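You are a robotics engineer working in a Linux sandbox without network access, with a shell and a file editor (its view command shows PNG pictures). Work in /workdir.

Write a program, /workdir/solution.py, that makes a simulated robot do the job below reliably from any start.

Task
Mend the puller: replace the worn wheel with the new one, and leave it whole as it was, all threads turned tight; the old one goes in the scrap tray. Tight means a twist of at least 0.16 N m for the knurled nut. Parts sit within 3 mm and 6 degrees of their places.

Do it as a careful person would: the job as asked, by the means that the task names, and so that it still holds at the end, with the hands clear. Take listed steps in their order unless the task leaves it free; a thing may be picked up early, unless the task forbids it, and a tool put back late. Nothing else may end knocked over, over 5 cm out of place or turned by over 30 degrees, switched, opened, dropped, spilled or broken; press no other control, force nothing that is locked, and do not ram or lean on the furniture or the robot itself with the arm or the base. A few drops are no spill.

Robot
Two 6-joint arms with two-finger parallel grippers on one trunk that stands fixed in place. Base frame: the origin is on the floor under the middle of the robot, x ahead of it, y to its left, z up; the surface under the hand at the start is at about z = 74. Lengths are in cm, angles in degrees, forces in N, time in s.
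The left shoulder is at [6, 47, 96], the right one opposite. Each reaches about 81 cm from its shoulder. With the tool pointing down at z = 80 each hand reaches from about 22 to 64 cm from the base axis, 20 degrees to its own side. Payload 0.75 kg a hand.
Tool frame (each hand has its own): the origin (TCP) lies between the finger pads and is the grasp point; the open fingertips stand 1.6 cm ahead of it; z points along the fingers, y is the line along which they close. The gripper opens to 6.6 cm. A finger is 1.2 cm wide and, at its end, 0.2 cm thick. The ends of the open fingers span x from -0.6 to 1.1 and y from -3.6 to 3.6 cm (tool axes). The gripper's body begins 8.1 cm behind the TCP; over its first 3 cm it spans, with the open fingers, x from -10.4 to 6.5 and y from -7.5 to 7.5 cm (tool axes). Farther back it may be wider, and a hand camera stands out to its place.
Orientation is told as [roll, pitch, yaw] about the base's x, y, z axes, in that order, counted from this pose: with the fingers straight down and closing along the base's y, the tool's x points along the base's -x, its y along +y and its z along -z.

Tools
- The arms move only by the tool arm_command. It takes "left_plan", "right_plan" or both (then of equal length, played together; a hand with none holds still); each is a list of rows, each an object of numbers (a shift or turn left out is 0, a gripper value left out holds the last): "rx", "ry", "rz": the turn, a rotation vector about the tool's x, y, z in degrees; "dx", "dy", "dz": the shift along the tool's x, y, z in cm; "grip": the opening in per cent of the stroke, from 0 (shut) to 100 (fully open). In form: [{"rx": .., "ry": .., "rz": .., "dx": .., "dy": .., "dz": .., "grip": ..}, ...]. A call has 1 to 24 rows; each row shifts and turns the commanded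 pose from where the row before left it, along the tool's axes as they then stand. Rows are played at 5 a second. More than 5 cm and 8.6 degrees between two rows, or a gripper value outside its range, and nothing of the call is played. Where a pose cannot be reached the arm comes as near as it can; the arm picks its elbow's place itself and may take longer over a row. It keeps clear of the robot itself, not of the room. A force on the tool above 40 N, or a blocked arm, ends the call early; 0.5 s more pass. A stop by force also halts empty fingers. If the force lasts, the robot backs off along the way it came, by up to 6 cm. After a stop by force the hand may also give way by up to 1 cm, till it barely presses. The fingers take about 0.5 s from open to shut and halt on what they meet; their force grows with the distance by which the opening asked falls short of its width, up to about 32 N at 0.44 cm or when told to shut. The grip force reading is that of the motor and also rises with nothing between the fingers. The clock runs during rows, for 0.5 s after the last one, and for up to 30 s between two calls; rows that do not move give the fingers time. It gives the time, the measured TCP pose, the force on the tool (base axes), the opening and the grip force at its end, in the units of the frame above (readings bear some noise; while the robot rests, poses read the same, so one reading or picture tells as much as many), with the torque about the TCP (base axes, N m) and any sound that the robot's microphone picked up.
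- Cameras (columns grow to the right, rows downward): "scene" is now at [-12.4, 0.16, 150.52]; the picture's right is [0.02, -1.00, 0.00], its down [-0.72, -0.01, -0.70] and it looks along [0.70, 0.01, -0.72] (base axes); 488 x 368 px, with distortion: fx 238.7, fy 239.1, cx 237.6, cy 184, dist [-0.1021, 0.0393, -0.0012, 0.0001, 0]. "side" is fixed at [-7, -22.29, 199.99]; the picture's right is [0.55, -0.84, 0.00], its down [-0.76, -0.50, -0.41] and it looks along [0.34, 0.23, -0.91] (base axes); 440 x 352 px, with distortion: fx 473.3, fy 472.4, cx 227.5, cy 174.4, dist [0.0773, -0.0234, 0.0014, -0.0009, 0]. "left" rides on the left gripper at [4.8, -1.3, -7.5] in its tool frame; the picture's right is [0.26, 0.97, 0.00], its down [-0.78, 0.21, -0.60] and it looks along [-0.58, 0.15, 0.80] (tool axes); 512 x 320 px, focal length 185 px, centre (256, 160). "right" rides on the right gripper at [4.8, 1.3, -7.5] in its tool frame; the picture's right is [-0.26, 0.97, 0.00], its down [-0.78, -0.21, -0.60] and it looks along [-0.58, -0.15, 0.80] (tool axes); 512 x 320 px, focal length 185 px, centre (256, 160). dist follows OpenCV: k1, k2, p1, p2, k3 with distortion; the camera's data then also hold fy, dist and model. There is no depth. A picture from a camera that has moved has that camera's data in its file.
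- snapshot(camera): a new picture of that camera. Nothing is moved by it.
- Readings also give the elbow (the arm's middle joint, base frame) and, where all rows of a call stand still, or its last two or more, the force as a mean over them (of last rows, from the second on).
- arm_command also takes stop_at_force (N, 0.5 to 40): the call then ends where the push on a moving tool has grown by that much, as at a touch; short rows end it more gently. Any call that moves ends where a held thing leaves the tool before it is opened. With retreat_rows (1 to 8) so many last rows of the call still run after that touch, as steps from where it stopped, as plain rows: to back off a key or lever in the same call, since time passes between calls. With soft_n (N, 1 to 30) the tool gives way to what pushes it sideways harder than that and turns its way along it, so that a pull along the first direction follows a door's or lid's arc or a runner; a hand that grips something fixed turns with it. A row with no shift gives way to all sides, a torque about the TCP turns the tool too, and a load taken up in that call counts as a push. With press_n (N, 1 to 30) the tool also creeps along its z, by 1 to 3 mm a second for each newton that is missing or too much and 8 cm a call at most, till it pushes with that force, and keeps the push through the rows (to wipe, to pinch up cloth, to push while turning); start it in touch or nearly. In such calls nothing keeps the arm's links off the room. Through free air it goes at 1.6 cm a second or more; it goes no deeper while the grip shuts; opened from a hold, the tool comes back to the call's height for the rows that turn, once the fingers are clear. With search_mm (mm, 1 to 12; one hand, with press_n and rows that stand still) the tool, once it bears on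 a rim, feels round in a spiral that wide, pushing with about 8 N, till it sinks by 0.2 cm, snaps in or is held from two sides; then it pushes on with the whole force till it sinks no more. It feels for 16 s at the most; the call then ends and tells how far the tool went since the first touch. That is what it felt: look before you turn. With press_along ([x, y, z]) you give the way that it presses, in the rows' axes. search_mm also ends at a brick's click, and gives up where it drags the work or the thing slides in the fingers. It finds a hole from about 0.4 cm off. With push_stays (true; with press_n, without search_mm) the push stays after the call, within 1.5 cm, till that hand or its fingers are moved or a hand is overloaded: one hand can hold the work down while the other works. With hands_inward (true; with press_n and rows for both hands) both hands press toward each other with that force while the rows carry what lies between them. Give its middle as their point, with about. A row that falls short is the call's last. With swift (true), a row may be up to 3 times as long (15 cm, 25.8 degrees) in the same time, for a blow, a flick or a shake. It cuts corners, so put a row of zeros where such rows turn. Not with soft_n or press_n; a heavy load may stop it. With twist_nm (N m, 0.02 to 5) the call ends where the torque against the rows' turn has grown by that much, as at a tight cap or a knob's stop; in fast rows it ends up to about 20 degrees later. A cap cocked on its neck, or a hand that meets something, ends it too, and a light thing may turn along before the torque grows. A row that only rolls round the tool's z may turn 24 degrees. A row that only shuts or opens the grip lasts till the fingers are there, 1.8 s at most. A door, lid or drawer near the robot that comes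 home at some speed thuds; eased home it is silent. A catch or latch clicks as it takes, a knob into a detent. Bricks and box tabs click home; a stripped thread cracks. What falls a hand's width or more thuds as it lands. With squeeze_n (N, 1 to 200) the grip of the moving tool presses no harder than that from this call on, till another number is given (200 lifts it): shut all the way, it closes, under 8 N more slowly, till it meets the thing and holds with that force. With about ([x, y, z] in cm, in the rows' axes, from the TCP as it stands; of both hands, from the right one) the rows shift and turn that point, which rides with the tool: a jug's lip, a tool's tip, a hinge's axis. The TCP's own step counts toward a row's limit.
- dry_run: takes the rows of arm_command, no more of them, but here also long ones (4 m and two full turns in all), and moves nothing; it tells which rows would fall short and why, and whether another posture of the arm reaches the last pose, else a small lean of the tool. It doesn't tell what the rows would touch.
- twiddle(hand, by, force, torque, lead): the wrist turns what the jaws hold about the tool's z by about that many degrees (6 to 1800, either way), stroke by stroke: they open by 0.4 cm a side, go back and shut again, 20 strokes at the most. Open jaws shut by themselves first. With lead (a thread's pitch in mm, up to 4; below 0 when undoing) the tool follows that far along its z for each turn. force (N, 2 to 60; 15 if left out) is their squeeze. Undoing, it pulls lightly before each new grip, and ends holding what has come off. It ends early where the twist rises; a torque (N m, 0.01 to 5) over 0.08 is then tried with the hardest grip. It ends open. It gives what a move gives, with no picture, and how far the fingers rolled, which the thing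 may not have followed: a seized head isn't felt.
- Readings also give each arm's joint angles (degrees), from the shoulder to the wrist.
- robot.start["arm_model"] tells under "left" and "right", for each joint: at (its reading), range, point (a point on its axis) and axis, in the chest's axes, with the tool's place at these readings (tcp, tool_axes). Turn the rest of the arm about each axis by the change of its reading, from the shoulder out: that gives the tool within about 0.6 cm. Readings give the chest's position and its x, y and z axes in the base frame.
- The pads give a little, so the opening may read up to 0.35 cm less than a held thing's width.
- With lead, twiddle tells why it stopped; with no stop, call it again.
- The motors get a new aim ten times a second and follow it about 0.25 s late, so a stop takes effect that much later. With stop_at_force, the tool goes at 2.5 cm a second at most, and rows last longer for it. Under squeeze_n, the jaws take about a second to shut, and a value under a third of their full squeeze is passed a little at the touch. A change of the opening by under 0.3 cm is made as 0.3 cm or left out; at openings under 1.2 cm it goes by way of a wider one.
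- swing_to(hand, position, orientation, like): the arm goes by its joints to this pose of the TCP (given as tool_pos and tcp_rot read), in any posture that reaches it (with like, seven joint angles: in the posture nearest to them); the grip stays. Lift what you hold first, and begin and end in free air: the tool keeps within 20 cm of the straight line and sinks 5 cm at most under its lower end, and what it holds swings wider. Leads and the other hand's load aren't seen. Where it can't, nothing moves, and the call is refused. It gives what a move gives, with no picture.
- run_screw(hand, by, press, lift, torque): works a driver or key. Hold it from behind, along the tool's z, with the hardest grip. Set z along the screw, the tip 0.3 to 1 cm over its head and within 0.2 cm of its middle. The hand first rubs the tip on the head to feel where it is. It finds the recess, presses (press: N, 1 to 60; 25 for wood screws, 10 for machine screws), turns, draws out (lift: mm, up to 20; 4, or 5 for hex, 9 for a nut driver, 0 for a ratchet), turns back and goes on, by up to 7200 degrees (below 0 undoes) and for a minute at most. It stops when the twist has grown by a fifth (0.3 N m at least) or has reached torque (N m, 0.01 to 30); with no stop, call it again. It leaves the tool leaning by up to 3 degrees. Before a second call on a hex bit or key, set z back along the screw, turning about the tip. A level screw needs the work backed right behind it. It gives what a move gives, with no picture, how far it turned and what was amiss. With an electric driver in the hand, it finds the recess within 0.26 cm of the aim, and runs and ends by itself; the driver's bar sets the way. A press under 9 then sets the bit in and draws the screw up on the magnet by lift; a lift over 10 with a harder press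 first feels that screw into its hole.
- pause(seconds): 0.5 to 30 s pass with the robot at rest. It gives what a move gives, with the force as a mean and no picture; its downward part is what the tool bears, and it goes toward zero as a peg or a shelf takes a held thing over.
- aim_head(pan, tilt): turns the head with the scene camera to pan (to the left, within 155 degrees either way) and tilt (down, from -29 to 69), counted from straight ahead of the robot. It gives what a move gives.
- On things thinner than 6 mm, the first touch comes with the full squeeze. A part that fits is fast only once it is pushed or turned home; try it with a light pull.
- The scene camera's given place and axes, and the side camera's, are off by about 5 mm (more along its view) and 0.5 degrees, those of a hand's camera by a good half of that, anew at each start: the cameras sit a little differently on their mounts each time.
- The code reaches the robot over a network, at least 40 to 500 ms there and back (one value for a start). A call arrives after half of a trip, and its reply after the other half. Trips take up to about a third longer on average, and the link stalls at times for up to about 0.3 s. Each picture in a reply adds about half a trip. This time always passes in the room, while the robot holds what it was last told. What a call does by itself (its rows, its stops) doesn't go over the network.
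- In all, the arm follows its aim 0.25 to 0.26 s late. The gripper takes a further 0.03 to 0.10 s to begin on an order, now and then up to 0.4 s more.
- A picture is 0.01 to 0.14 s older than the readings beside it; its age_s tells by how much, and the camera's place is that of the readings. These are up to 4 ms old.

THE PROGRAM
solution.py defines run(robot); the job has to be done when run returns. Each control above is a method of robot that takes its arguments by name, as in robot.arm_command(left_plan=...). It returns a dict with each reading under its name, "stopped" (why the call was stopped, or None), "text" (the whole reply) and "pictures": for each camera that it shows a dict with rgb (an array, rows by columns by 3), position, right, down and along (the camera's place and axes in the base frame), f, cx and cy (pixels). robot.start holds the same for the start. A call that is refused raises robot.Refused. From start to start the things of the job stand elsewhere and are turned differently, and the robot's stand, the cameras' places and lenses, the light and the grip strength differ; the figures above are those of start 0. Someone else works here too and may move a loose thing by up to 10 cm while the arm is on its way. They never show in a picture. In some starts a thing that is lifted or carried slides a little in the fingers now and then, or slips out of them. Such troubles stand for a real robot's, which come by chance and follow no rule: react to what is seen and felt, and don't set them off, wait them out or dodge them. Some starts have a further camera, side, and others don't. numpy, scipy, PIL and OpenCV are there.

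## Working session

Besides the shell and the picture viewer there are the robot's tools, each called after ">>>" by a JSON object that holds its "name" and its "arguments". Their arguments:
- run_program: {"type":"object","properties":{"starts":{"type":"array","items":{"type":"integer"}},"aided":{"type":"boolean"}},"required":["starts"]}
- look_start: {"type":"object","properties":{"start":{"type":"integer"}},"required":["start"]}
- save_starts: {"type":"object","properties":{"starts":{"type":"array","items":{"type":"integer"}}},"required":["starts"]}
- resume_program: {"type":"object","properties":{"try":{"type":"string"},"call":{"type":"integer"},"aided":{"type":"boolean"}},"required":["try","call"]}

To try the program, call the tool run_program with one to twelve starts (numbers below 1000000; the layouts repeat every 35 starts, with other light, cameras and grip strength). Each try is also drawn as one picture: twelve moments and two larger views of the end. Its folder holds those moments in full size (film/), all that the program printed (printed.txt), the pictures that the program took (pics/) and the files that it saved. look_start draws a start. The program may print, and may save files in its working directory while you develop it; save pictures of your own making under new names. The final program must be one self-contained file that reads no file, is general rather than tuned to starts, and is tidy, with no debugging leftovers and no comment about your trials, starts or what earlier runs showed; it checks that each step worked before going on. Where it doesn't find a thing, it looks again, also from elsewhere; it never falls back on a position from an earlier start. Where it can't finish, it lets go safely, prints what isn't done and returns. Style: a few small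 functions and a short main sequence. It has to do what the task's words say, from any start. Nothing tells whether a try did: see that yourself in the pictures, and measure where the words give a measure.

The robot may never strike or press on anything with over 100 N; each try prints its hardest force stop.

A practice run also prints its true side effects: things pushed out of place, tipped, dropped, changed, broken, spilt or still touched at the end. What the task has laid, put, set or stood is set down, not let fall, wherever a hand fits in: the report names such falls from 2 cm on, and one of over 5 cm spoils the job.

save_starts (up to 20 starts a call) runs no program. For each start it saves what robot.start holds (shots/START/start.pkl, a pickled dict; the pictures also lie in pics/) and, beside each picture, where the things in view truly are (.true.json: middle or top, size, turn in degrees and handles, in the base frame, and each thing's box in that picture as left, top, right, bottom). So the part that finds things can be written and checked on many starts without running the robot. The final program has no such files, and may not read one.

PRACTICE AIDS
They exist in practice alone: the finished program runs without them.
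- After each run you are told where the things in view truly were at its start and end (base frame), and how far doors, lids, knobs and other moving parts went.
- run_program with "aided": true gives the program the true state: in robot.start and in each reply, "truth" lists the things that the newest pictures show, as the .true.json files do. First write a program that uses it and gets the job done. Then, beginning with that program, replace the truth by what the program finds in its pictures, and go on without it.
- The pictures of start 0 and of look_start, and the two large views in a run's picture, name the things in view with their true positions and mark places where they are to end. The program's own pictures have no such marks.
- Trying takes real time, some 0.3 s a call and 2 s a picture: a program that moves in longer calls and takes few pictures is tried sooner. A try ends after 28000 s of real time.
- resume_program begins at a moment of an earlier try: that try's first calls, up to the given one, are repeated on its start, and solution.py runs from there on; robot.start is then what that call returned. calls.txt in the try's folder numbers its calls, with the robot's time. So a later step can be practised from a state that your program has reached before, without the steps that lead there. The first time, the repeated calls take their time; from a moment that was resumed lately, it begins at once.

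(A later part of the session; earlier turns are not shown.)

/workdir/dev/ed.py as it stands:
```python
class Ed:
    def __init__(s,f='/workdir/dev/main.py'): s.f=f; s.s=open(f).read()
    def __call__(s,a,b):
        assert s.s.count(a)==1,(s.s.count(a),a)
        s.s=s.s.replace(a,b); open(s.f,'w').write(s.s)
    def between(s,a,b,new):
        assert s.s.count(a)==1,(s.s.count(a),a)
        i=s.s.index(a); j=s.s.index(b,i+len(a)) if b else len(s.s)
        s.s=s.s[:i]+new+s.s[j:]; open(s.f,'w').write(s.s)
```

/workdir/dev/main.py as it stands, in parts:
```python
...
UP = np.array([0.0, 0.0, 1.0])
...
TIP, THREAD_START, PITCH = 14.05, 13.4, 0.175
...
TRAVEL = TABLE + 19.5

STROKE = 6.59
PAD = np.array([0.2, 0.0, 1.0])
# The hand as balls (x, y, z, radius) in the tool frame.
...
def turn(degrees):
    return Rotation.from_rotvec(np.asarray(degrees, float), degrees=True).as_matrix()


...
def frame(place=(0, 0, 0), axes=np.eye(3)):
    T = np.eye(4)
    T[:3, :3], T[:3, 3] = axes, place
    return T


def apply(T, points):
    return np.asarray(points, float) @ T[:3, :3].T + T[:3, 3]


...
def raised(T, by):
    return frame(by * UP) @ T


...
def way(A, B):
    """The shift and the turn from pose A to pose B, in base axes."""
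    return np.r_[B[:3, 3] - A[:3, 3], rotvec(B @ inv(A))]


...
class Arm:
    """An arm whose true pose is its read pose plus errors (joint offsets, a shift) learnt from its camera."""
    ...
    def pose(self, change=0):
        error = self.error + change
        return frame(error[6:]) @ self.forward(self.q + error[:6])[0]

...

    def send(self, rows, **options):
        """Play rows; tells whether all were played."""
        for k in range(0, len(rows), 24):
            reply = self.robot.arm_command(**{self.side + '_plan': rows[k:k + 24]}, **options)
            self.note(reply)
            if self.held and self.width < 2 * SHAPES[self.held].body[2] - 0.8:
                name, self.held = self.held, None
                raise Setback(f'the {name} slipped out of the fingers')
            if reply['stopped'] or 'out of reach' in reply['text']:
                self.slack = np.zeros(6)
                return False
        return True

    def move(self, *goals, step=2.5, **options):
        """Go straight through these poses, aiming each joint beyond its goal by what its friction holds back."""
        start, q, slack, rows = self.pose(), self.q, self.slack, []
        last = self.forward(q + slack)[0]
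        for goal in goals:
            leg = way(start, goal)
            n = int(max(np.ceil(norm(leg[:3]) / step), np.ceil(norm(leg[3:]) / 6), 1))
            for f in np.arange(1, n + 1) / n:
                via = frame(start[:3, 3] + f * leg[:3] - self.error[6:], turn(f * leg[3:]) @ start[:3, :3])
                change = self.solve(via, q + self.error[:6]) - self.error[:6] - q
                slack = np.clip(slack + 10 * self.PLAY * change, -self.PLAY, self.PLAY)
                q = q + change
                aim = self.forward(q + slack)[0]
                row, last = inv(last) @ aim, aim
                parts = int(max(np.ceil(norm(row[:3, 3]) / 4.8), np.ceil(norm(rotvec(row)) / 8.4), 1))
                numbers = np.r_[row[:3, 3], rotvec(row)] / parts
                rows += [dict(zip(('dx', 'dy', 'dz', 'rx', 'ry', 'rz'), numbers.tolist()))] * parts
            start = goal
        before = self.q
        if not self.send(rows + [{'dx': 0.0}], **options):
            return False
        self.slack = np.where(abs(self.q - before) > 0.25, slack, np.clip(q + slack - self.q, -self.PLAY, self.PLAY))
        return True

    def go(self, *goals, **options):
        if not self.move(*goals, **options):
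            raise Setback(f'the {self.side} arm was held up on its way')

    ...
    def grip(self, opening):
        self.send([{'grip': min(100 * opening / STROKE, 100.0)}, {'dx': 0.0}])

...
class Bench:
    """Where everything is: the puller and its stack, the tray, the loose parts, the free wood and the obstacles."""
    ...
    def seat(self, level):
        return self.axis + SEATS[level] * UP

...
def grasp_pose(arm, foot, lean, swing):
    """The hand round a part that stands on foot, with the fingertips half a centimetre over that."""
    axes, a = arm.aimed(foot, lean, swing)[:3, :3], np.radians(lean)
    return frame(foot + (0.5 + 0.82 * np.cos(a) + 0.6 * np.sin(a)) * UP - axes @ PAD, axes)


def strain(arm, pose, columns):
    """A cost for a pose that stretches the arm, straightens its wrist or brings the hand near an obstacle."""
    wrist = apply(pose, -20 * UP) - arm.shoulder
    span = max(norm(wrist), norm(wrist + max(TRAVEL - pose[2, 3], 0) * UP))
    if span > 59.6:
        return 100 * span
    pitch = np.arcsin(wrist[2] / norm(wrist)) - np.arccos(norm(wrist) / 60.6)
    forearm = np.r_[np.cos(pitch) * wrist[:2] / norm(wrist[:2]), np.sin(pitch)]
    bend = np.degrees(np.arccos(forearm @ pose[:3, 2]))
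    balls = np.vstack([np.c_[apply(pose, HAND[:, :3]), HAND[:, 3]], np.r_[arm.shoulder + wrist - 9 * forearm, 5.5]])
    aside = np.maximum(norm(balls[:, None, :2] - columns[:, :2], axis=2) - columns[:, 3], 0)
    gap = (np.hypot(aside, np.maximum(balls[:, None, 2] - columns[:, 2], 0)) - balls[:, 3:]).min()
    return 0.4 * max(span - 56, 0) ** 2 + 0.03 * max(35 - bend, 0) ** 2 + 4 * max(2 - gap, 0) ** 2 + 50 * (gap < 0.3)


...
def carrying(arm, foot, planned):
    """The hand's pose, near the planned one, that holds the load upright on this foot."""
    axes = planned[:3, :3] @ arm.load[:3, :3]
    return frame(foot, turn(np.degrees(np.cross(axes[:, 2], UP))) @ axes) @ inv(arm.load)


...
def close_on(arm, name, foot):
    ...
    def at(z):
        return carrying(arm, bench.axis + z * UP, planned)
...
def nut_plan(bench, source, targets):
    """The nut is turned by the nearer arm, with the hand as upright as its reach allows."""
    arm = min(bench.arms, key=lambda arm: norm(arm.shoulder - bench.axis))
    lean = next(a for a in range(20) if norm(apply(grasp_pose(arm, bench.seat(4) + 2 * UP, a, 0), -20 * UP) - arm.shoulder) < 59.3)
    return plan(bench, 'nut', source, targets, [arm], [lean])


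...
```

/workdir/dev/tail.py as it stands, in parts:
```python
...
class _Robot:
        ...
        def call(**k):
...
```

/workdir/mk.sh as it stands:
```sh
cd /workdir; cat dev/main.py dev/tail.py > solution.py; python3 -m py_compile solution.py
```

```bash
cd /workdir && cat > /tmp/e.py <<'EOF'
import sys; sys.path.insert(0,'/workdir/dev')
from ed import Ed
e=Ed()
e('''    def send(self, rows, **options):''','''    def span(self, pose):
        return norm(apply(pose, WRIST) - self.shoulder)

    def within_reach(self, pose):
        """The pose, leaned as far as is needed to bring the wrist within the arm's reach."""
        axis = np.cross(apply(pose, WRIST) - pose[:3, 3], self.shoulder - pose[:3, 3])
        poses = (frame(pose[:3, 3], turn(a * axis / norm(axis)) @ pose[:3, :3]) for a in np.arange(0, 40, 0.5))
        return next((T for T in poses if self.span(T) < REACH + 0.2), pose)

    def send(self, rows, **options):''')
e('''        for goal in goals:
            leg = way(start, goal)''','''        for goal in map(self.within_reach, goals):
            leg = way(start, goal)''')
e('''STROKE = 6.59
PAD = np.array([0.2, 0.0, 1.0])''','''STROKE, REACH = 6.59, 59.6
PAD, WRIST = np.array([0.2, 0.0, 1.0]), np.array([0.0, 0.0, -20.0])''')
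e('''    wrist = apply(pose, -20 * UP) - arm.shoulder
    span = max(norm(wrist), norm(wrist + max(TRAVEL - pose[2, 3], 0) * UP))
    if span > 59.6:
        return 100 * span
''','''    if arm.span(pose) > REACH:
        return 1000
    wrist, span = apply(pose, WRIST) - arm.shoulder, arm.span(raised(pose, max(TRAVEL - pose[2, 3], 0)))
''')
e('''    lean = next(a for a in range(20) if norm(apply(grasp_pose(arm, bench.seat(4) + 2 * UP, a, 0), -20 * UP) - arm.shoulder) < 59.3)
''','''    lean = next(a for a in range(40) if arm.span(grasp_pose(arm, bench.axis + THREAD_START * UP, a, 0)) < REACH)
''')
EOF
python3 /tmp/e.py && sh mk.sh
```

```text
(no output)
```

>>> {"name": "run_program", "arguments": {"starts": [0], "aided": true}}

```text
start 0: the program ran to its end; ended at 258 s after 145 calls; force stops 1, the hardest at 40 N; side effects: puller worn is still touched; picture: runs/015_start0/film.png
truly, at the start (base frame, cm): wheel middle [35.4, 16.2, 75.1], turned 81.0 degrees; wheel middle [38.5, 0.5, 83.1], turned -90.0 degrees; toothed pulley middle [38.5, 0.5, 85.2], turned -90.0 degrees; knurled nut middle [38.5, 0.5, 87.3], turned -90.0 degrees; worn wheel middle [38.5, 0.5, 78.5], turned -90.0 degrees; scrap tray top [39.5, -14.7, 74.4], turned -90.0 degrees; binding thread cone middle [28.5, -29.2, 82.4], turned -40.0 degrees; scrap tray middle [39.5, -14.7, 75.5], turned -90.0 degrees; binding thread cone middle [41.0, -29.2, 82.4], turned 10.0 degrees; binding thread cone middle [53.5, -29.2, 82.4], turned -90.0 degrees; square post middle [50.0, -39.7, 86.6], turned -90.0 degrees; puller leaflet middle [64.8, 1.5, 87.3], turned -92.0 degrees; square post middle [56.0, -39.7, 86.6], turned -90.0 degrees
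truly, at the end (base frame, cm): wheel middle [35.4, 16.2, 75.1], turned 81.0 degrees; spacer sleeve middle [26.0, 18.8, 75.2], turned -48.0 degrees; wheel middle [26.8, -5.3, 75.1], turned -102.0 degrees; toothed pulley middle [44.2, 12.6, 75.0], turned -77.0 degrees; knurled nut middle [28.0, 9.9, 75.0], turned -22.0 degrees; worn wheel middle [38.5, 0.5, 78.8], turned -89.0 degrees; scrap tray top [39.5, -14.7, 74.4], turned -90.0 degrees; scrap tray middle [39.5, -14.7, 75.5], turned -90.0 degrees; puller leaflet middle [64.8, 1.5, 87.3], turned -92.0 degrees; binding thread cone middle [41.0, -29.2, 82.4], turned 10.0 degrees; binding thread cone middle [28.5, -29.2, 82.4], turned -40.0 degrees; binding thread cone middle [53.5, -29.2, 82.4], turned -90.0 degrees; square post middle [50.0, -39.7, 86.6], turned -90.0 degrees; post holder middle [53.0, -39.7, 75.6], turned 0.0 degrees; square post middle [56.0, -39.7, 86.6], turned -90.0 degrees
truly, parts that move: door lever turns from 0 (shut) to 40 (open) degrees: -0 at the start, -0 to -0 on the way, -0 at the end
<run_path>.Setback: the right arm was held up on its way
```

```bash
cd /workdir && cut -c1-210 runs/015_start0/log.txt | grep -v "match" | sed -n 1,400p | awk 'NR<=40 || NR>=95'
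```

```text
  1    0    TRUE wheel [-3.1 15.7  0. ] tilt 0 yaw 81.0; wheel [0. 0. 8.] tilt 0 yaw -90.0; toothed pulley [ 0.    0.   10.15] tilt 0 yaw -90.0; knurled nut [ 0.   0.  12.3] tilt 0 yaw -90.0; worn wheel [0.  0.
  1    0 survey True [39.24  0.69 74.  ] {'new wheel': array([36.31, 16.55, 74.  ])} [ 40.28 -14.51  74.  ]
  1    0    plan nut -> (12.41,left,0,0,[28.74  9.69 74.  ],[28.71  9.49 76.32])
  1    0 == call_up left 
  2    6    r move [-11.24 -33.69  36.  ] miss [-0.15 -0.25 -0.13] 0.7 F [-0.4  0.4 -3.2] w 6.59
  3   10    l move [-3.59  5.   22.54] miss [-0.1  -0.11 -0.08] 0.2 F [ 0.8 -0.8  2.4] w 6.59
  4   10    fit3 share 0.98 [ 0.4  -0.31 -0.52]
  5   10    fit9 share 0.92 [-0.62  0.19  0.08  0.35  0.39  2.66  0.78 -0.47  0.02]
  6   14    l move [-6.52  2.29 22.2 ] miss [0.06 0.14 0.03] 0.3 F [-2.9  7.2 -1.9] w 6.59
  7   14    fit9 share 0.87 [ 0.59 -0.19  0.26  0.16 -0.22  0.97  0.5   0.37  0.1 ]
  8   18    l move [-0.08  6.91 22.2 ] miss [-0.    0.13 -0.07] 0.5 F [-4.9  5.2 -1.8] w 6.59
  9   18    fit9 share 0.86 [ 0.54 -0.25  0.58 -1.06 -0.39  0.4   0.03 -0.15  0.12]
  9   18 == unscrew left  0
 10   24    l move [ 0.12 -0.16 17.62] miss [ 0.08 -0.16 -0.05] 0.4 F [ 0.5 -1.9  3.4] w 6.59
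 11   24    fit9 share 0.83 [-0.05  1.52 -2.5   0.15  0.44 -0.02 -0.68  0.83  0.05]
 12   25    l move [ 0.12 -0.16 17.12] miss [-0.03  0.04 -0.  ] 0.2 F [-6.   9.1 -1.4] w 6.59
 13   25    fit9 share 0.85 [ 0.06  0.09 -0.18 -0.02 -0.01 -0.03 -0.02  0.05 -0.01]
 14   27    l move [ 0.12 -0.16 15.62] miss [-0.06 -0.02 -0.07] 0.3 F [-1.7  1.8  1. ] w 6.59
 15   28    l move [ 0.12 -0.16 14.62] miss [ 0.06 -0.1   0.21] 0.3 F [ 5.8 -7.7  1.4] w 6.59
 16   30    grip 0 3.63 31.7
 17   34    roll -270 [-0.1, -0.18, -0.04] [-5.7, 4.8, -3.8] j6 131.4
 18   35    grip 100 6.59 0.0
 19   39    roll 270 [0.15, 0.13, -0.01] [5.1, -7.9, 1.0] j6 -137.8
 20   40    l move [ 0.12 -0.16 15.75] miss [0.05 0.08 0.08] 0.3 F [-7.9 10.5 -1.7] w 6.59
 21   41    l move [ 0.12 -0.16 14.75] miss [ 0.07 -0.09  0.08] 0.3 F [ 0.5 -1.2  2.1] w 6.59
 22   43    grip 0 3.58 32.0
 23   46    roll -270 [0.17, 0.28, -0.06] [5.7, -9.0, 4.9] j6 131.3
 24   48    grip 100 6.59 0.0
 25   51    roll 270 [-0.06, -0.07, 0.02] [-4.0, 5.4, -0.2] j6 -137.7
 26   52    l move [ 0.12 -0.16 15.88] miss [ 0.07  0.12 -0.39] 0.4 F [ 0.  -0.4 -3.1] w 6.59
 27   54    l move [ 0.12 -0.16 14.88] miss [0.12 0.01 0.04] 0.3 F [  8.5 -12.3  -0.1] w 6.59
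 28   55    grip 0 3.61 32.1
 29   58    roll -270 [-0.02, 0.08, -0.08] [-3.0, 2.9, -13.9] j6 131.1
 30   60    grip 100 6.59 0.1
 31   63    roll 270 [-0.15, -0.1, -0.01] [-2.8, 5.3, -3.1] j6 -137.7
 32   64    l move [ 0.12 -0.16 16.01] miss [ 0.12 -0.04  0.25] 0.6 F [-6.9  9.6 -1.4] w 6.59
 33   66    l move [ 0.12 -0.16 15.01] miss [0.1  0.09 0.02] 0.3 F [ 1.8 -1.9  2.1] w 6.59
 34   68    grip 0 3.64 31.7
 35   71    roll -270 [0.12, 0.24, -0.06] [0.0, 0.6, 2.8] j6 131.4
 36   73    grip 100 6.59 0.1
 79  154    l move [-10.46   9.5    9.91] miss [ 0.05 -0.06 -0.28] 0.4 F [ 1.  -0.2 -3.9] w 6.59
 80  154    TRUE knurled nut [-10.5   9.4   0. ] tilt 0 yaw -22.0
 80  154    fit_part nut -> ([28.81  9.75 73.89],0.80)
 80  154    plan pulley -> (2.96,left,10,0,[45.24 12.69 74.  ],[45.26 12.67 76.43])
 80  154 == call_up left 
 80  154 == take_off left  pulley 10 0
 81  158    l move [-0.49  0.68 17.5 ] miss [-0.03  0.07  0.4 ] 0.4 F [ 0.8 -0.5  3. ] w 6.59
 82  158    fit9 share 0.85 [ 0.07  0.44 -0.79  0.05  0.76  0.54  0.19  0.16 -0.1 ]
 83  160    l move [-0.24  0.33 15.09] miss [ 0.02  0.   -0.04] 0.3 F [ 0.  -0.8  2.7] w 6.59
 84  160    fit9 share 0.86 [ 0.05 -0.05  0.01  0.05  0.11 -0.01  0.07  0.05  0.05]
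 85  162    l move [-0.09  0.12 13.62] miss [ 0.07  0.04 -0.02] 0.3 F [-0.6  0.2  2.6] w 6.59
 86  164    l move [ 0.01 -0.02 12.63] miss [-0.17  0.08 -0.22] 0.6 F [-5.3  6.9 -0.2] w 6.59
 87  165    grip 0 4.38 31.6
 88  167    l move [-0.04  0.08 13.91] miss [-0.05  0.03 -0.85] 0.7 F [ 1.2  0.  -6.3] w 4.38
 89  168    l move [-0.04  0.08 18.26] miss [-0.16 -0.05  0.  ] 0.2 F [ 0.4 -0.6 -6. ] w 4.38
 89  168 == lay_down left  [45.24 12.69 74.  ] [45.26 12.67 76.43]
 90  171    l move [ 5.94 12.07  6.71] miss [ 0.15 -0.2   0.72] 1.1 F [ 1.5 -0.5  0.5] w 4.38
 91  171    TRUE toothed pulley [ 5.9  11.9   5.25] tilt 1 yaw -77.0
 91  171    held est [ 6.15 11.76  5.23] load [0.28 0.   2.19]
 91  171    fit_part pulley -> ([45.38 12.41 79.16],0.77)
 92  173    l move [ 5.96 12.11  3.47] miss [ 0.03 -0.15  0.15] 0.4 F [ 0.5 -0.8  0.6] w 4.38
 93  175    l move [ 5.96 12.11  2.02] miss [-0.06  0.03  0.14] 0.1 F [-0.6  0.9  5.7] w 4.38
 94  177    grip 100 6.58 0.0
 95  179    l move [ 5.08 12.97  8.87] miss [-0.11  0.08 -0.43] 0.6 F [ 4.9 -5.5 -2.9] w 6.58
 96  179    TRUE toothed pulley [ 5.7  12.1  -0.05] tilt 0 yaw -77.0
 96  179    fit_part pulley -> ([45.26 12.72 74.06],0.86)
 96  179    plan wheel -> (3.33,left,10,0,[27.24 -5.31 74.  ],[27.25 -5.34 76.43])
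 96  179 == call_up left 
 96  179 == take_off left  wheel 10 0
 97  182    l move [-0.71  0.99 17.5 ] miss [-0.28 -0.17  0.5 ] 0.8 F [ 0.5 -1.3  3.1] w 6.58
 98  182    fit9 share 0.91 [ 0.04  0.03  0.07  0.04 -0.1  -0.    0.06  0.03  0.  ]
 99  184    l move [-0.24  0.33 12.89] miss [ 0.24  0.18 -0.11] 0.4 F [-1.   0.2  3. ] w 6.58
100  184    fit9 share 0.91 [ 0.01 -0.13  0.07 -0.   -0.14 -0.02 -0.01  0.02  0.07]
101  186    l move [-0.09  0.12 11.42] miss [-0.06 -0.08  0.08] 0.5 F [ 0.1 -0.9  1.7] w 6.58
102  188    l move [ 0.01 -0.02 10.43] miss [-0.04 -0.05  0.1 ] 0.4 F [ 1.1 -1.2  1.6] w 6.58
103  190    grip 0 5.38 32.4
104  191    l move [ 0.02 -0.02 11.98] miss [-0.01  0.03 -0.92] 0.7 F [ 4.4 -5.7 -7. ] w 5.38
105  193    l move [ 0.02 -0.02 18.53] miss [-0.03  0.19 -0.11] 0.5 F [ 0.7 -0.9 -4.3] w 5.38
105  193 == lay_down left  [27.24 -5.31 74.  ] [27.25 -5.34 76.43]
106  196    l move [-11.99  -6.02   6.98] miss [-0.1  -0.33  1.  ] 1.1 F [ 0. -1.  2.] w 5.39
107  196    TRUE wheel [-11.9  -6.4   5.5] tilt 1 yaw -103.0
107  196    held est [-12.08  -6.36   5.5 ] load [0.47 0.   2.43]
107  196    fit_part wheel -> ([27.18 -5.79 79.41],0.90)
108  198    l move [-11.99  -5.94   3.77] miss [ 0.28  0.04 -0.02] 0.6 F [ 0.6 -1.1  1.5] w 5.39
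109  200    l move [-11.99  -5.94   2.32] miss [0.17 0.26 0.16] 0.6 F [-2.   6.7  5.4] w 5.39
110  201    grip 100 6.59 0.1
111  203    l move [-12.34  -4.8    9.11] miss [-0.12  0.13 -0.51] 0.8 F [ 3.3 -8.7 -1.6] w 6.59
112  203    TRUE wheel [-11.7  -5.8   0. ] tilt 0 yaw -102.0
112  203    fit_part wheel -> ([27.41 -5.06 73.98],0.88)
112  203    plan sleeve -> (8.92,left,10,0,[27.24 18.69 74.  ],[27.27 18.68 76.43])
112  203 == call_up left 
112  203 == take_off left  sleeve 10 0
113  206    l move [-0.96  1.34 17.5 ] miss [0.24 0.17 0.64] 0.8 F [ 0.7 -0.7  1.8] w 6.59
114  206    fit9 share 0.90 [ 0.04  0.16  0.04  0.06 -0.03 -0.05  0.02 -0.    0.  ]
115  209    l move [-0.24  0.33 10.49] miss [-0.33 -0.24 -0.07] 0.3 F [-3.   5.   2.4] w 6.59
116  209    fit9 share 0.85 [-0.05 -0.22  0.03  0.01  0.09 -0.02  0.01 -0.02 -0.02]
117  211    l move [-0.09  0.12  9.02] miss [ 0.07 -0.06  0.02] 0.2 F [-5.   6.6  0.5] w 6.59
118  212    l move [ 0.01 -0.02  8.03] miss [ 0.05 -0.03  0.05] 0.2 F [-6.3  7.6  1. ] w 6.59
119  214    grip 0 3.08 32.1
120  216    l move [ 0.06 -0.09  9.58] miss [-0.04  0.05 -0.88] 0.5 F [ 4.4 -6.4 -8. ] w 3.08
121  218    l move [ 0.06 -0.09 18.53] miss [-0.17  0.26 -0.16] 0.9 F [ 1.  -1.4 -4.4] w 3.08
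121  218 == lay_down left  [27.24 18.69 74.  ] [27.27 18.68 76.43]
122  222    l move [-11.89  17.97   6.98] miss [ 0.22 -0.39  0.59] 1.4 F [ 0.9 -0.6  1.8] w 3.08
123  222    TRUE spacer sleeve [-12.2  17.9   4.8] tilt 2 yaw -48.0
123  222    held est [-11.74  17.56   5.09] load [0.54 0.   2.42]
123  222    fit_part sleeve -> ([27.52 18.2  79.08],0.88)
124  224    l move [-11.9   18.01   3.69] miss [0.04 0.04 0.05] 0.4 F [ 0.7 -1.   2.4] w 3.08
125  226    l move [-11.9   18.01   2.24] miss [0.   0.04 0.34] 0.2 F [-4.5  4.3 14.2] w 3.08
126  227    grip 100 6.58 0.1
127  229    l move [-13.15  18.36   9.1 ] miss [ 0.11 -0.09 -0.  ] 0.5 F [-0.4  0.5 -5. ] w 6.58
128  229    TRUE spacer sleeve [-12.5  18.3   0. ] tilt 0 yaw -48.0
128  229    fit_part sleeve -> ([27.34 18.73 74.08],0.82)
128  229    plan worn wheel -> (17.90,right,30,-30,[ 40.28 -14.51  74.4 ],[ 40.06 -14.27  76.88])
128  229 == call_up right 
129  234    l move [-11.24  32.31  36.  ] miss [-0.1   0.33 -0.13] 0.8 F [ 0.7 -1.2 -3.4] w 6.58
130  237    r move [-3.52 -5.05 22.54] miss [ 0.24  0.03 -0.32] 0.9 F [-4.4 -6.3 -1.6] w 6.59
131  237    fit3 share 1.00 [ 0.15 -0.17  0.32]
132  237    fit9 share 0.97 [ 0.15  0.18 -0.23 -1.42 -1.58 -0.32  0.03  0.59 -0.27]
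133  241    r move [ 0.01 -6.91 22.2 ] miss [ 0.09 -0.1  -0.01] 0.3 F [-5.3 -5.5 -1.3] w 6.59
134  241    fit9 share 0.93 [-0.52 -0.18  0.27  0.08 -0.33 -0.76 -0.43  0.39  0.05]
135  245    r move [-6.49 -2.38 22.2 ] miss [-0.14  0.13  0.  ] 0.4 F [-3.4 -6.9 -2.2] w 6.59
136  245    fit9 share 0.97 [-1.1  -0.1   0.58  0.72 -0.14 -1.12 -0.36  0.32  0.12]
136  245 == take_off right  worn wheel 30 -30
137  248    r move [-6.37 -2.99 17.5 ] miss [ 0.07 -0.12  0.13] 0.2 F [0.5 1.4 2.9] w 6.59
138  248    fit9 share 0.94 [-0.05  0.16  0.14  0.1  -0.33 -0.17 -0.08  0.02  0.33]
139  250    r move [-1.43 -0.67  8.04] miss [ 0.06 -0.09 -0.23] 0.6 F [-3.1 -5.8  1.9] w 6.59
140  250    fit9 share 0.81 [ 0.05 -0.26  0.44  0.06 -0.14 -0.05  0.11  0.12  0.02]
141  252    r move [-0.75 -0.35  6.74] miss [-0.05  0.12 -0.02] 0.2 F [-2.5 -4.9  1.8] w 6.59
142  253    r move [-0.3  -0.14  5.88] miss [-0.03  0.01  0.  ] 0.3 F [-3.7 -6.1  3. ] w 6.59
143  255    grip 0 5.42 31.5
144  257    r move [-0.23 -0.1   7.38] miss [-0.06 -0.11 -1.42] 0.7 F [ 11.2  15.9 -15.4] w 5.42
145  258    !! ['stopped in row 3 (right hand): the force on the tool passed its limit at 40 N (the readings are from after the stop); the commanded pose is now the measured one']
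145  258    r move [-0.23 -0.1  18.53] miss [ -0.06  -0.03 -12.29] 1.2 F [1.3 2.2 1.2] w 5.43
145  258 Traceback (most recent call last):
  File "solution.py", line 983, in run
    try: _run(_Robot(robot))
         ~~~~^^^^^^^^^^^^^^^
  File "solution.py", line 906, in run
    remove(bench, name)
    ~~~~~~^^^^^^^^^^^^^
  File "solution.py", line 885, in remove
    take_off(how.arm, bench, name, how.lean, how.swing)
    ~~~~~~~~^^^^^^^^^^^^^^^^^^^^^^^^^^^^^^^^^^^^^^^^^^^
  File "solution.py", line 928, in g
    r = f(*a, **k)
  File "solution.py", line 756, in take_off
    arm.go(carrying(arm, bench.axis + (TIP + 2) * UP, grasp), step=1.5)
    ~~~~~~^^^^^^^^^^^^^^^^^^^^^^^^^^^^^^^^^^^^^^^^^^^^^^^^^^^^^^^^^^^^^
  File "solution.py", line 469, in go
    raise Setback(f'the {self.side} arm was held up on its way')
<run_path>.Setback: the right arm was held up on its way
```

View /workdir/runs/015_start0/film.png

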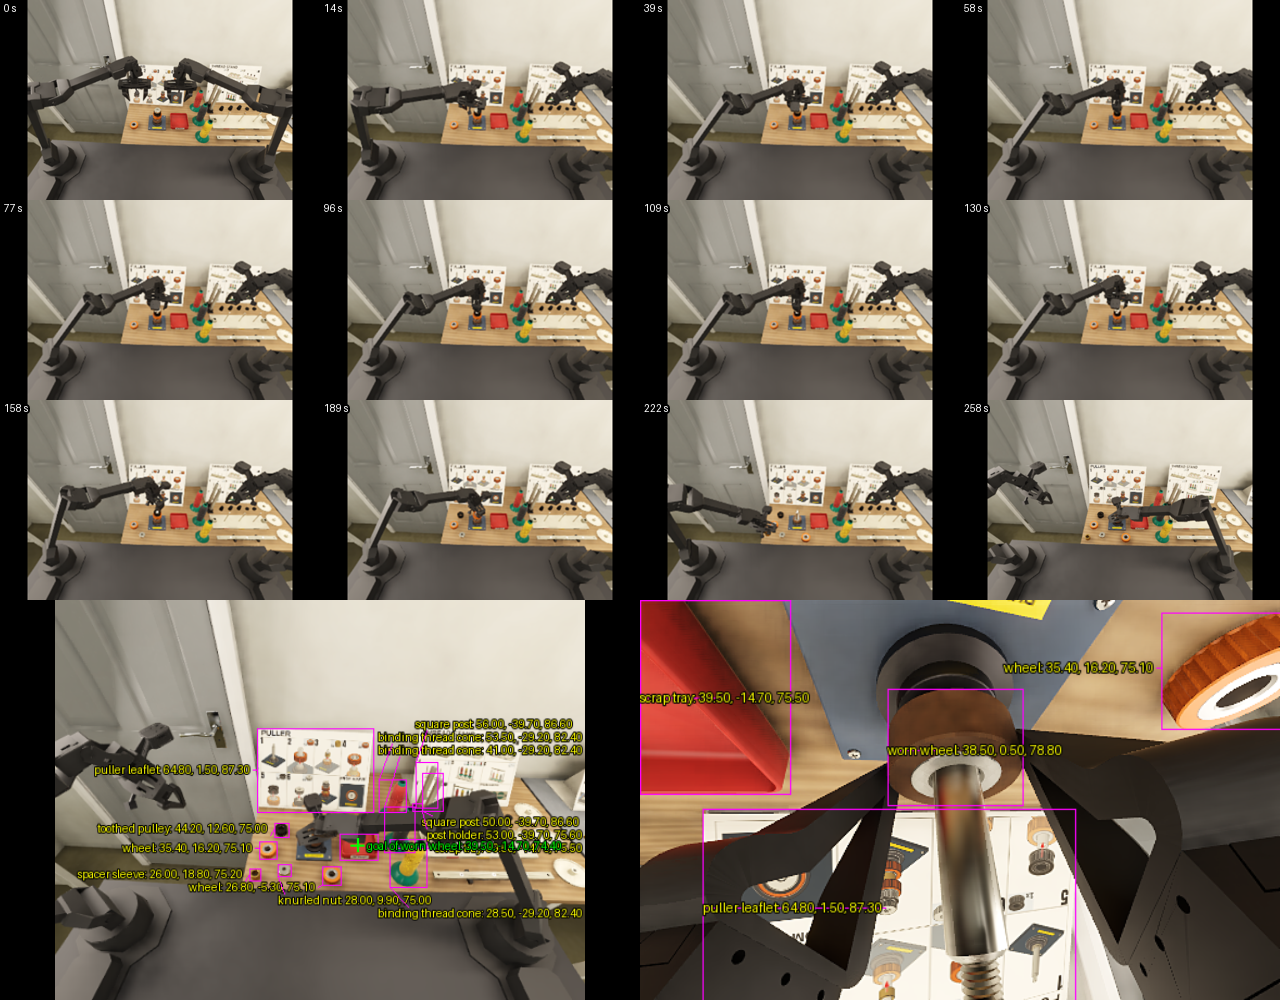

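```bash
cd /workdir && df -h . | tail -1 && cat > /tmp/e.py <<'EOF'
import sys; sys.path.insert(0,'/workdir/dev')
from ed import Ed
e=Ed('/workdir/dev/tail.py')
e('''        def call(**k):
            r = ''','''        def call(**k):
            if 'bench' in _S and hasattr(_S['bench'], 'spots'):
                b = _S['bench']
                _CK[_S['n']] = pickle.dumps(({x: v for x, v in b.__dict__.items() if x not in ('robot', 'arms', 'working')}, [{x: v for x, v in a.__dict__.items() if x != 'robot'} for a in b.arms], b.working and b.working.side, _S.get('c0')))
            r = ''')
e('''_run = run
''','''_CK = {}
def _restore(robot, name, n):
    d, arms, working, c0 = pickle.loads(pickle.load(open('/workdir/runs/%s/ck.pkl' % name, 'rb'))[n])
    b = Bench.__new__(Bench); b.__dict__.update(d); b.robot = robot; b.arms = []
    for x in arms:
        a = Arm.__new__(Arm); a.__dict__.update(x); a.robot = robot; b.arms.append(a)
    b.working = next((a for a in b.arms if a.side == working), None)
    _S.update(n=n, bench=b, axis=b.axis)
    if c0 is not None: _S['c0'] = c0
    return b
_run = run
''')
e('''    pickle.dump(_P, open('log.pkl', 'wb'))''','''    pickle.dump(_P, open('log.pkl', 'wb')); pickle.dump(_CK, open('ck.pkl', 'wb'))''')
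e=Ed()
e('''    def grip(self, opening):
        self.send([{'grip': min(100 * opening / STROKE, 100.0)}, {'dx': 0.0}])''','''    def grip(self, opening, squeeze=FIRM):
        self.send([{'grip': min(100 * opening / STROKE, 100.0)}, {'dx': 0.0}], squeeze_n=squeeze)''')
e('''STROKE, REACH = 6.59, 59.6''','''STROKE, REACH = 6.59, 59.6
GENTLE, FIRM = 9, 200''')
e('''def close_on(arm, name, foot):
    arm.grip(0)''','''def close_on(arm, name, foot, squeeze=FIRM):
    arm.grip(0, squeeze)''')
e('''    close_on(arm, name, foot)
    bench.stack.pop()
    arm.go(carrying(arm, foot + 1.5 * UP, grasp), step=0.75)
    arm.go(carrying(arm, bench.axis + (TIP + 2) * UP, grasp), step=1.5)
''','''    close_on(arm, name, foot, GENTLE)
    bench.stack.pop()
    arm.go(carrying(arm, foot + 1.5 * UP, grasp), step=0.75)
    arm.go(carrying(arm, bench.axis + (TIP + 2) * UP, grasp), step=1.5)
    arm.grip(0)
''')
e('''    arm.go(at(TIP + 0.4), step=0.4)
''','''    arm.go(at(TIP + 0.4), step=0.4)
    arm.grip(0, FIRM if arm.held == 'nut' else GENTLE)
''')
EOF
python3 /tmp/e.py && cat > mk.sh <<'EOF'
cd /workdir; cat dev/main.py dev/tail.py $1 > solution.py; python3 -m py_compile solution.py
EOF
sh mk.sh
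```

```text
/dev/vda        252G  1.7G   80G   3% /
```

>>> {"name": "run_program", "arguments": {"starts": [0], "aided": true}}

```text
start 0: the program ran to its end; ended at 409 s after 240 calls; force stops 0; side effects: none; picture: runs/016_start0/film.png
truly, at the start (base frame, cm): wheel middle [35.4, 16.2, 75.1], turned 81.0 degrees; wheel middle [38.5, 0.5, 83.1], turned -90.0 degrees; toothed pulley middle [38.5, 0.5, 85.2], turned -90.0 degrees; knurled nut middle [38.5, 0.5, 87.3], turned -90.0 degrees; worn wheel middle [38.5, 0.5, 78.5], turned -90.0 degrees; scrap tray top [39.5, -14.7, 74.4], turned -90.0 degrees; binding thread cone middle [28.5, -29.2, 82.4], turned -40.0 degrees; scrap tray middle [39.5, -14.7, 75.5], turned -90.0 degrees; binding thread cone middle [41.0, -29.2, 82.4], turned 10.0 degrees; binding thread cone middle [53.5, -29.2, 82.4], turned -90.0 degrees; square post middle [50.0, -39.7, 86.6], turned -90.0 degrees; puller leaflet middle [64.8, 1.5, 87.3], turned -92.0 degrees; square post middle [56.0, -39.7, 86.6], turned -90.0 degrees
truly, at the end (base frame, cm): wheel middle [38.5, 0.5, 78.5], turned 161.0 degrees; spacer sleeve middle [38.5, 0.5, 80.8], turned -87.0 degrees; wheel middle [38.5, 0.5, 83.1], turned -105.0 degrees; toothed pulley middle [38.5, 0.5, 85.2], turned -89.0 degrees; knurled nut middle [29.2, 2.1, 75.0], turned 94.0 degrees; worn wheel middle [40.0, -14.7, 75.5], turned -159.0 degrees; scrap tray top [39.5, -14.7, 74.4], turned -90.0 degrees; scrap tray middle [39.5, -14.7, 75.5], turned -90.0 degrees; binding thread cone middle [28.5, -29.2, 82.4], turned -40.0 degrees; binding thread cone middle [41.0, -29.2, 82.4], turned 10.0 degrees; square post middle [50.0, -39.7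, 86.6], turned -90.0 degrees; puller leaflet middle [64.8, 1.5, 87.3], turned -92.0 degrees; square post middle [56.0, -39.7, 86.6], turned -90.0 degrees; binding thread cone middle [53.5, -29.2, 82.4], turned -90.0 degrees; thread guide bar middle [27.0, -58.2, 75.8], turned -90.0 degrees; bar rest middle [27.0, -58.2, 74.7], turned -90.0 degrees
truly, parts that move: door lever turns from 0 (shut) to 40 (open) degrees: -0 at the start, -0 to -0 on the way, -0 at the end
<run_path>.Setback: the nut is not where it was
```

```bash
cd /workdir && cut -c1-170 runs/016_start0/log.txt | grep -v "match" | awk '$1>=136 || $1+0==0'
```

```text
136  243    r move [-0.75 -0.35  6.74] miss [0.03 0.1  0.11] 0.4 F [-1.5 -3.1  2.1] w 6.59
137  244    r move [-0.3  -0.14  5.88] miss [-0.14 -0.03 -0.15] 0.3 F [-3.6 -5.2  2.1] w 6.59
138  246    grip 0 5.49 8.5
139  248    r move [-0.26 -0.12  7.31] miss [-0.08 -0.12 -1.02] 0.8 F [  6.4   7.8 -10.6] w 5.49
140  250    r move [-0.26 -0.12 18.46] miss [-0.11 -0.27  0.13] 0.5 F [ 0.8  0.3 -5.3] w 5.49
141  252    grip 0 5.45 31.0
141  252 == lay_down right  [ 40.28 -14.51  74.4 ] [ 40.06 -14.27  76.88]
142  256    r move [  0.84 -14.99   7.31] miss [0.04 0.47 0.47] 1.2 F [1.6 1.3 1. ] w 5.45
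143  256    TRUE worn wheel [  1.5 -14.8   5.3] tilt 2 yaw -159.0
143  256    held est [  1.08 -14.68   5.37] load [0.96 0.   2.23]
143  256    fit_part worn wheel -> ([ 40.46 -14.07  79.3 ],0.79)
144  258    r move [  0.73 -14.88   4.07] miss [ 0.06 -0.11 -0.01] 0.3 F [-3.1 -4.9  1.5] w 5.45
145  260    r move [  0.73 -14.88   2.62] miss [0.09 0.06 0.28] 0.4 F [-3.9 -5.8  6. ] w 5.45
146  261    grip 100 6.59 0.1
147  263    r move [ -1.57 -12.2    8.71] miss [-0.12 -0.11 -0.58] 0.7 F [ 0.7  0.1 -4.5] w 6.59
147  263    plan new wheel -> (7.53,left,30,-60,[39.24  0.69 77.4 ],[38.95  0.82 79.88])
147  263 == call_up left 
149  271    r move [-11.24 -33.69  36.  ] miss [-0.19 -0.35  0.36] 1.1 F [ 0.4 -0.2 -3. ] w 6.59
149  271 == pick_up left  new wheel 30 -60
150  275    l move [-1.41 21.49 12.  ] miss [-0.03 -0.01 -0.08] 0.6 F [-0.3 -0.1  2.1] w 6.57
151  275    TRUE worn wheel [  1.5 -15.2   0.4] tilt 0 yaw -159.0
151  275    fit_part new wheel -> ([36.64 16.14 74.14],0.87)
152  277    l move [-1.99 17.7   6.08] miss [-0.02  0.18 -0.07] 0.4 F [-3.7  2.7  2.1] w 6.57
153  277    fit_part new wheel -> ([36.61 16.12 74.1 ],0.91)
154  279    l move [-2.35 16.47  3.88] miss [ 0.09 -0.16  0.1 ] 0.3 F [-2.9  1.7  2.1] w 6.57
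155  281    l move [-2.55 15.75  2.58] miss [ 0.03  0.03 -0.04] 0.1 F [-3.2  2.6  3. ] w 6.57
156  282    grip 0 5.45 31.6
157  284    l move [-2.5  15.74  5.53] miss [-0.21  0.07 -0.27] 0.2 F [ 4.9 -2.6 -4.6] w 5.45
157  284 == put_on left  [38.95  0.82 79.88]
158  289    l move [-3.13  1.42 19.35] miss [ 0.08  0.18 -0.3 ] 0.9 F [-2.7  4.5  0.3] w 5.45
159  289    TRUE wheel [-2.9  1.7 16.4] tilt 0 yaw 161.0
159  289    held est [-2.74  1.49 16.62] load [0.92 0.   2.27]
159  289    fit_part new wheel -> ([36.54  2.14 90.52],0.90)
159  289    fit9 share 0.33 [ 0.04  0.11  0.23  0.16  0.   -0.04 -0.   -0.01  0.01]
160  291    l move [-0.31  0.15 19.08] miss [0.18 0.08 0.15] 0.4 F [-4.3  7.4 -2.4] w 5.45
161  291    TRUE wheel [ 0.   0.3 16.6] tilt 1 yaw 161.0
161  291    held est [ 0.18  0.09 16.7 ] load [ 0.92 -0.02  2.38]
161  291    fit_part new wheel -> ([39.47  0.75 90.68],0.88)
161  291    fit9 share 0.40 [ 0.02  0.13  0.25  0.17 -0.08 -0.04  0.08  0.03 -0.01]
162  293    l move [-0.35  0.17 17.9 ] miss [-0.05 -0.18  0.17] 0.4 F [ 0.7 -1.2  2.4] w 5.45
163  294    l move [-0.35  0.17 17.  ] miss [-0.07 -0.05  0.02] 0.2 F [-0.7 -0.5  3. ] w 5.45
164  296    grip 0 5.49 11.4
165  297    l move [-0.35  0.17 15.3 ] miss [0.08 0.02 0.12] 0.1 F [ 1.5 -1.2  1.6] w 5.49
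166  299    l move [-0.35  0.17 13.75] miss [ 0.18 -0.12  0.23] 0.7 F [ 1.2 -0.9  3.2] w 5.49
167  302    l move [-0.35  0.17  6.95] miss [ 0.22 -0.13  0.41] 0.4 F [ 3.5 -4.3  3.9] w 5.49
168  303    l move [-0.35  0.17  5.75] miss [ 0.2  -0.1   0.22] 0.7 F [ 3.7 -5.7  4.7] w 5.49
169  305    grip 100 6.59 0.0
170  308    l move [-6.55  2.99 17.5 ] miss [-0.11  0.22 -0.4 ] 0.6 F [ 2.8 -5.3 -2. ] w 6.59
171  308    TRUE wheel [0.  0.  3.4] tilt 0 yaw 161.0
171  308    fit9 share 0.88 [-0.03 -0.1   0.55  0.6  -0.25 -0.41  0.13  0.05  0.12]
171  308    fit_part new wheel -> ([39.22  0.7  77.32],0.91)
171  308    height_on_shaft new wheel -> 3.32
171  308    plan sleeve -> (0.28,left,10,0,[39.24  0.69 79.6 ],[39.26  0.67 82.03])
171  308 == call_up left 
171  308 == pick_up left  sleeve 10 0
172  312    l move [-12.87   3.35  13.17] miss [ 0.07 -0.1   0.37] 0.6 F [ 0.5 -0.2  2.8] w 6.59
173  312    fit_part sleeve -> ([26.98  2.52 74.  ],0.86)
174  314    l move [-12.55   2.44   6.38] miss [0.01 0.01 0.01] 0.2 F [-1.9  3.9  1.6] w 6.59
175  314    fit_part sleeve -> ([27.    2.62 73.61],0.59)
176  316    l move [-12.34   2.14   3.52] miss [-0.09 -0.04  0.07] 0.2 F [-2.6  4.4  2.4] w 6.59
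177  318    l move [-12.23   1.91   2.04] miss [ 0.   -0.04  0.05] 0.2 F [-1.7  5.   3.1] w 6.59
178  319    grip 0 3.07 32.0
179  320    l move [-12.13   1.71   5.11] miss [-0.18  0.3  -0.73] 1.2 F [-0.5  0.1 -5.3] w 3.07
179  320 == put_on left  [39.26  0.67 82.03]
180  324    l move [-1.68  2.35 20.49] miss [0.12 0.32 0.63] 1.0 F [-4.9  7.  -2.5] w 3.07
181  324    TRUE spacer sleeve [-1.7  2.8 18.9] tilt 1 yaw -87.0
181  324    held est [-1.7   2.82 18.62] load [0.69 0.   2.41]
181  324    fit_part sleeve -> ([37.5   3.52 92.96],0.85)
181  324    fit9 share 0.94 [ 0.05  0.38  0.14 -0.39 -0.72 -0.02  0.02  0.    0.15]
182  325    l move [ 0.17 -0.19 18.71] miss [-0.23 -0.19 -0.06] 0.2 F [-5.4  8.4 -2.1] w 3.07
183  325    TRUE spacer sleeve [-0.3 -0.2 16.7] tilt 0 yaw -87.0
183  325    held est [-0.22 -0.19 16.49] load [ 0.65 -0.03  2.07]
183  325    fit_part sleeve -> ([38.98  0.52 90.53],0.86)
183  325    fit9 share 0.90 [ 0.04 -0.01  0.   -0.07 -0.02 -0.   -0.    0.   -0.  ]
184  327    l move [ 0.2  -0.22 17.46] miss [0.14 0.   0.11] 0.4 F [ 1.1 -1.   1.8] w 3.07
185  329    l move [ 0.2  -0.22 16.56] miss [-0.01  0.05 -0.22] 0.4 F [-0.4  2.7 -0.3] w 3.07
186  330    grip 0 3.11 10.7
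187  332    l move [ 0.2  -0.22 14.86] miss [ 0.03 -0.18  0.39] 0.5 F [ 1.1 -1.3  1.3] w 3.11
188  334    l move [ 0.2  -0.22 13.31] miss [-0.02  0.02  0.05] 0.3 F [ 1.7 -1.1  1.5] w 3.11
189  336    l move [ 0.2  -0.22  8.71] miss [-0.02  0.03 -0.13] 0.4 F [0.6 0.2 1.8] w 3.11
190  337    l move [ 0.2  -0.22  7.51] miss [0.   0.06 0.02] 0.2 F [-0.7  1.7  2.5] w 3.11
191  339    grip 100 6.59 0.0
192  341    l move [-0.94  1.3  17.5 ] miss [-0.02  0.06 -0.5 ] 0.6 F [ 0.9  0.  -4.6] w 6.59
193  341    fit9 share 0.91 [ 0.02  0.02 -0.16  0.01  0.15  0.02  0.01 -0.01  0.03]
193  341    fit_part sleeve -> ([39.26  0.69 79.79],0.77)
193  341    height_on_shaft sleeve -> 5.79
193  341    plan wheel -> (0.39,left,10,15,[39.24  0.69 82.  ],[39.26  0.67 84.43])
193  341 == call_up left 
193  341 == pick_up left  wheel 10 15
194  344    l move [-12.91  -4.49  13.23] miss [-0.24 -0.36  0.81] 1.1 F [ 1.3 -1.8  3.2] w 6.59
195  344    fit_part wheel -> ([27.45 -5.31 73.95],0.91)
196  346    l move [-12.2   -5.46   6.32] miss [ 0.22  0.13 -0.21] 0.2 F [-3.1  7.   2. ] w 6.59
197  346    fit_part wheel -> ([27.38 -5.17 73.84],0.92)
198  348    l move [-12.01  -5.67   3.75] miss [ 0.07 -0.    0.1 ] 0.3 F [-2.4  4.5  2.1] w 6.59
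199  350    l move [-11.85  -5.88   2.27] miss [ 0.14 -0.09 -0.01] 0.3 F [-1.7  8.2  1.3] w 6.59
200  352    grip 0 5.43 32.6
201  354    l move [-11.68  -5.99   5.24] miss [-0.09  0.19 -0.73] 0.7 F [ 1.1 -6.4 -5. ] w 5.43
201  354 == put_on left  [39.26  0.67 84.43]
202  357    l move [-1.7   2.36 20.4 ] miss [ 0.09  0.28 -0.03] 0.8 F [ 6.2 -8.2 -0.8] w 5.43
203  357    TRUE wheel [-1.9  2.9 18. ] tilt 1 yaw -105.0
203  357    held est [-1.76  2.83 17.97] load [0.65 0.   2.32]
203  357    fit_part wheel -> ([37.48  3.49 91.83],0.90)
203  357    fit9 share 0.59 [ 0.01  0.05  0.    0.01  0.02 -0.01 -0.   -0.01 -0.  ]
204  358    l move [ 0.14 -0.15 19.09] miss [-0.17 -0.14  0.54] 0.5 F [-5.5  8.4 -2.4] w 5.43
205  358    TRUE wheel [-0.2 -0.1 17.3] tilt 0 yaw -105.0
205  358    held est [-0.17 -0.16 17.09] load [ 0.65 -0.02  2.47]
205  358    fit_part wheel -> ([39.09  0.51 91.07],0.90)
205  358    fit9 share 0.87 [-0.02  0.04  0.05 -0.01 -0.11 -0.02 -0.01  0.   -0.  ]
206  361    l move [ 0.14 -0.14 17.91] miss [-0.05 -0.1   0.14] 0.7 F [ 0.5 -0.2  2.7] w 5.43
207  362    l move [ 0.14 -0.14 17.01] miss [ 0.02  0.01 -0.03] 0.2 F [ 0.4 -1.4  0.6] w 5.43
208  363    grip 0 5.47 11.6
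209  365    l move [ 0.14 -0.14 15.31] miss [0.03 0.01 0.14] 0.1 F [ 0.4 -1.1  1.8] w 5.47
210  367    l move [ 0.14 -0.14 13.76] miss [0.05 0.02 0.01] 0.1 F [ 1.6 -1.4  2.2] w 5.47
211  369    l move [ 0.14 -0.14 11.56] miss [ 0.02  0.03 -0.1 ] 0.2 F [ 2.  -2.5  1.6] w 5.47
212  370    l move [ 0.14 -0.14 10.36] miss [ 0.01  0.03 -0.1 ] 0.1 F [ 2.  -1.8  1.2] w 5.47
213  372    grip 100 6.57 0.0
214  374    l move [-0.58  0.97 17.5 ] miss [-0.01  0.   -0.38] 0.7 F [ 1.   0.1 -3.7] w 6.57
215  374    fit9 share 0.89 [-0.01 -0.01 -0.14  0.04  0.13 -0.02  0.01 -0.02  0.03]
215  374    fit_part wheel -> ([39.24  0.68 81.92],0.88)
215  374    height_on_shaft wheel -> 7.92
215  374    plan pulley -> (0.28,left,10,0,[39.24  0.69 84.2 ],[39.26  0.67 86.63])
215  374 == call_up left 
215  374 == pick_up left  pulley 10 0
216  376    l move [ 4.58 13.23 13.3 ] miss [0.1  0.08 0.79] 1.2 F [ 0.  -0.9  2.3] w 6.57
217  376    fit_part pulley -> ([45.37 12.64 74.11],0.85)
218  379    l move [ 5.62 12.39  6.48] miss [-0.23 -0.22 -0.14] 0.5 F [-4.1  4.1  0.8] w 6.57
219  379    fit_part pulley -> ([45.19 12.77 74.04],0.90)
220  381    l move [ 5.77 12.24  3.95] miss [ 0.   -0.07  0.05] 0.3 F [-4.2  3.9  1.7] w 6.57
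221  383    l move [ 5.96 12.07  2.47] miss [ 0.05 -0.01 -0.02] 0.4 F [-4.8  4.5  2.7] w 6.57
222  384    grip 0 4.4 32.5
223  386    l move [ 6.1  12.    5.45] miss [-0.3   0.25 -0.88] 1.2 F [ 0.4 -0.5 -6.7] w 4.40
223  386 == put_on left  [39.26  0.67 86.63]
224  389    l move [-1.73  2.41 20.39] miss [-0.34 -0.05  0.58] 0.9 F [-4.1  8.1 -3.5] w 4.40
225  389    TRUE toothed pulley [-2.3   2.5  18.45] tilt 1 yaw -90.0
225  389    held est [-2.12  2.49 18.56] load [0.6  0.   2.34]
225  389    fit_part pulley -> ([37.12  3.1  92.44],0.89)
225  389    fit9 share 0.86 [ 0.    0.12  0.05  0.01  0.03 -0.01  0.   -0.    0.01]
226  390    l move [ 0.1  -0.07 19.09] miss [ 0.27  0.09 -0.05] 0.4 F [-5.4  8.9 -3.6] w 4.40
227  390    TRUE toothed pulley [ 0.2   0.1  16.75] tilt 0 yaw -89.0
227  390    held est [ 0.27  0.08 16.5 ] load [ 0.56 -0.04  2.48]
227  390    fit_part pulley -> ([39.52  0.76 90.48],0.79)
227  390    fit9 share 0.84 [ 0.03 -0.03 -0.06 -0.03 -0.03  0.   -0.01  0.01 -0.01]
228  393    l move [ 0.09 -0.05 17.91] miss [ 0.17  0.09 -0.02] 0.3 F [-0.3  0.1 -0.2] w 4.40
229  394    l move [ 0.09 -0.05 17.01] miss [-0.    0.01  0.  ] 0.2 F [ 1.1 -1.5  1.1] w 4.40
230  395    grip 0 4.42 10.8
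231  397    l move [ 0.09 -0.05 15.31] miss [ 0.04 -0.17  0.32] 0.2 F [ 1.8 -1.1  0.5] w 4.42
232  399    l move [ 0.09 -0.05 13.76] miss [-0.05  0.    0.06] 0.4 F [ 0.6 -0.5  1.1] w 4.42
233  400    l move [ 0.09 -0.05 12.56] miss [-0.03  0.01 -0.02] 0.3 F [-1.3  1.9  3.1] w 4.42
234  402    grip 100 6.59 0.1
235  404    l move [-0.39  0.68 17.5 ] miss [ 0.02  0.09 -0.52] 0.6 F [ 0.8 -1.5 -3.1] w 6.59
236  404    fit9 share 0.88 [-0.01  0.01 -0.07  0.    0.08  0.    0.02 -0.   -0.  ]
236  404    fit_part pulley -> ([39.24  0.68 84.14],0.91)
236  404    height_on_shaft pulley -> 10.14
236  404    plan nut -> (6.17,left,0,-15,[39.24  0.69 86.3 ],[39.36  0.52 88.62])
236  404 == call_up left 
236  404 == pick_up left  nut 0 -15
237  407    l move [-10.34   8.87  13.2 ] miss [ 0.07 -0.19  0.61] 1.1 F [ 1.2 -0.5  2.4] w 6.59
238  407    fit_part nut -> ([29.03 10.06 74.04],0.86)
239  409    l move [-10.16   9.18   6.36] miss [-0.01  0.07 -0.06] 0.3 F [-1.2  1.4  2.3] w 6.59
240  409    TRUE knurled nut [-9.3  1.6  0. ] tilt 0 yaw 94.0
240  409 Traceback (most recent call last):
  File "solution.py", line 999, in run
    try: _run(_Robot(robot))
         ~~~~^^^^^^^^^^^^^^^
  File "solution.py", line 911, in run
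    install(bench, name)
    ~~~~~~~^^^^^^^^^^^^^
  File "solution.py", line 898, in install
    pick_up(how.arm, bench, name, how.lean, how.swing)
    ~~~~~~~^^^^^^^^^^^^^^^^^^^^^^^^^^^^^^^^^^^^^^^^^^^
  File "solution.py", line 931, in g
    r = f(*a, **k)
  File "solution.py", line 805, in pick_up
    raise Setback(f'the {name} is not where it was')
<run_path>.Setback: the nut is not where it was
```

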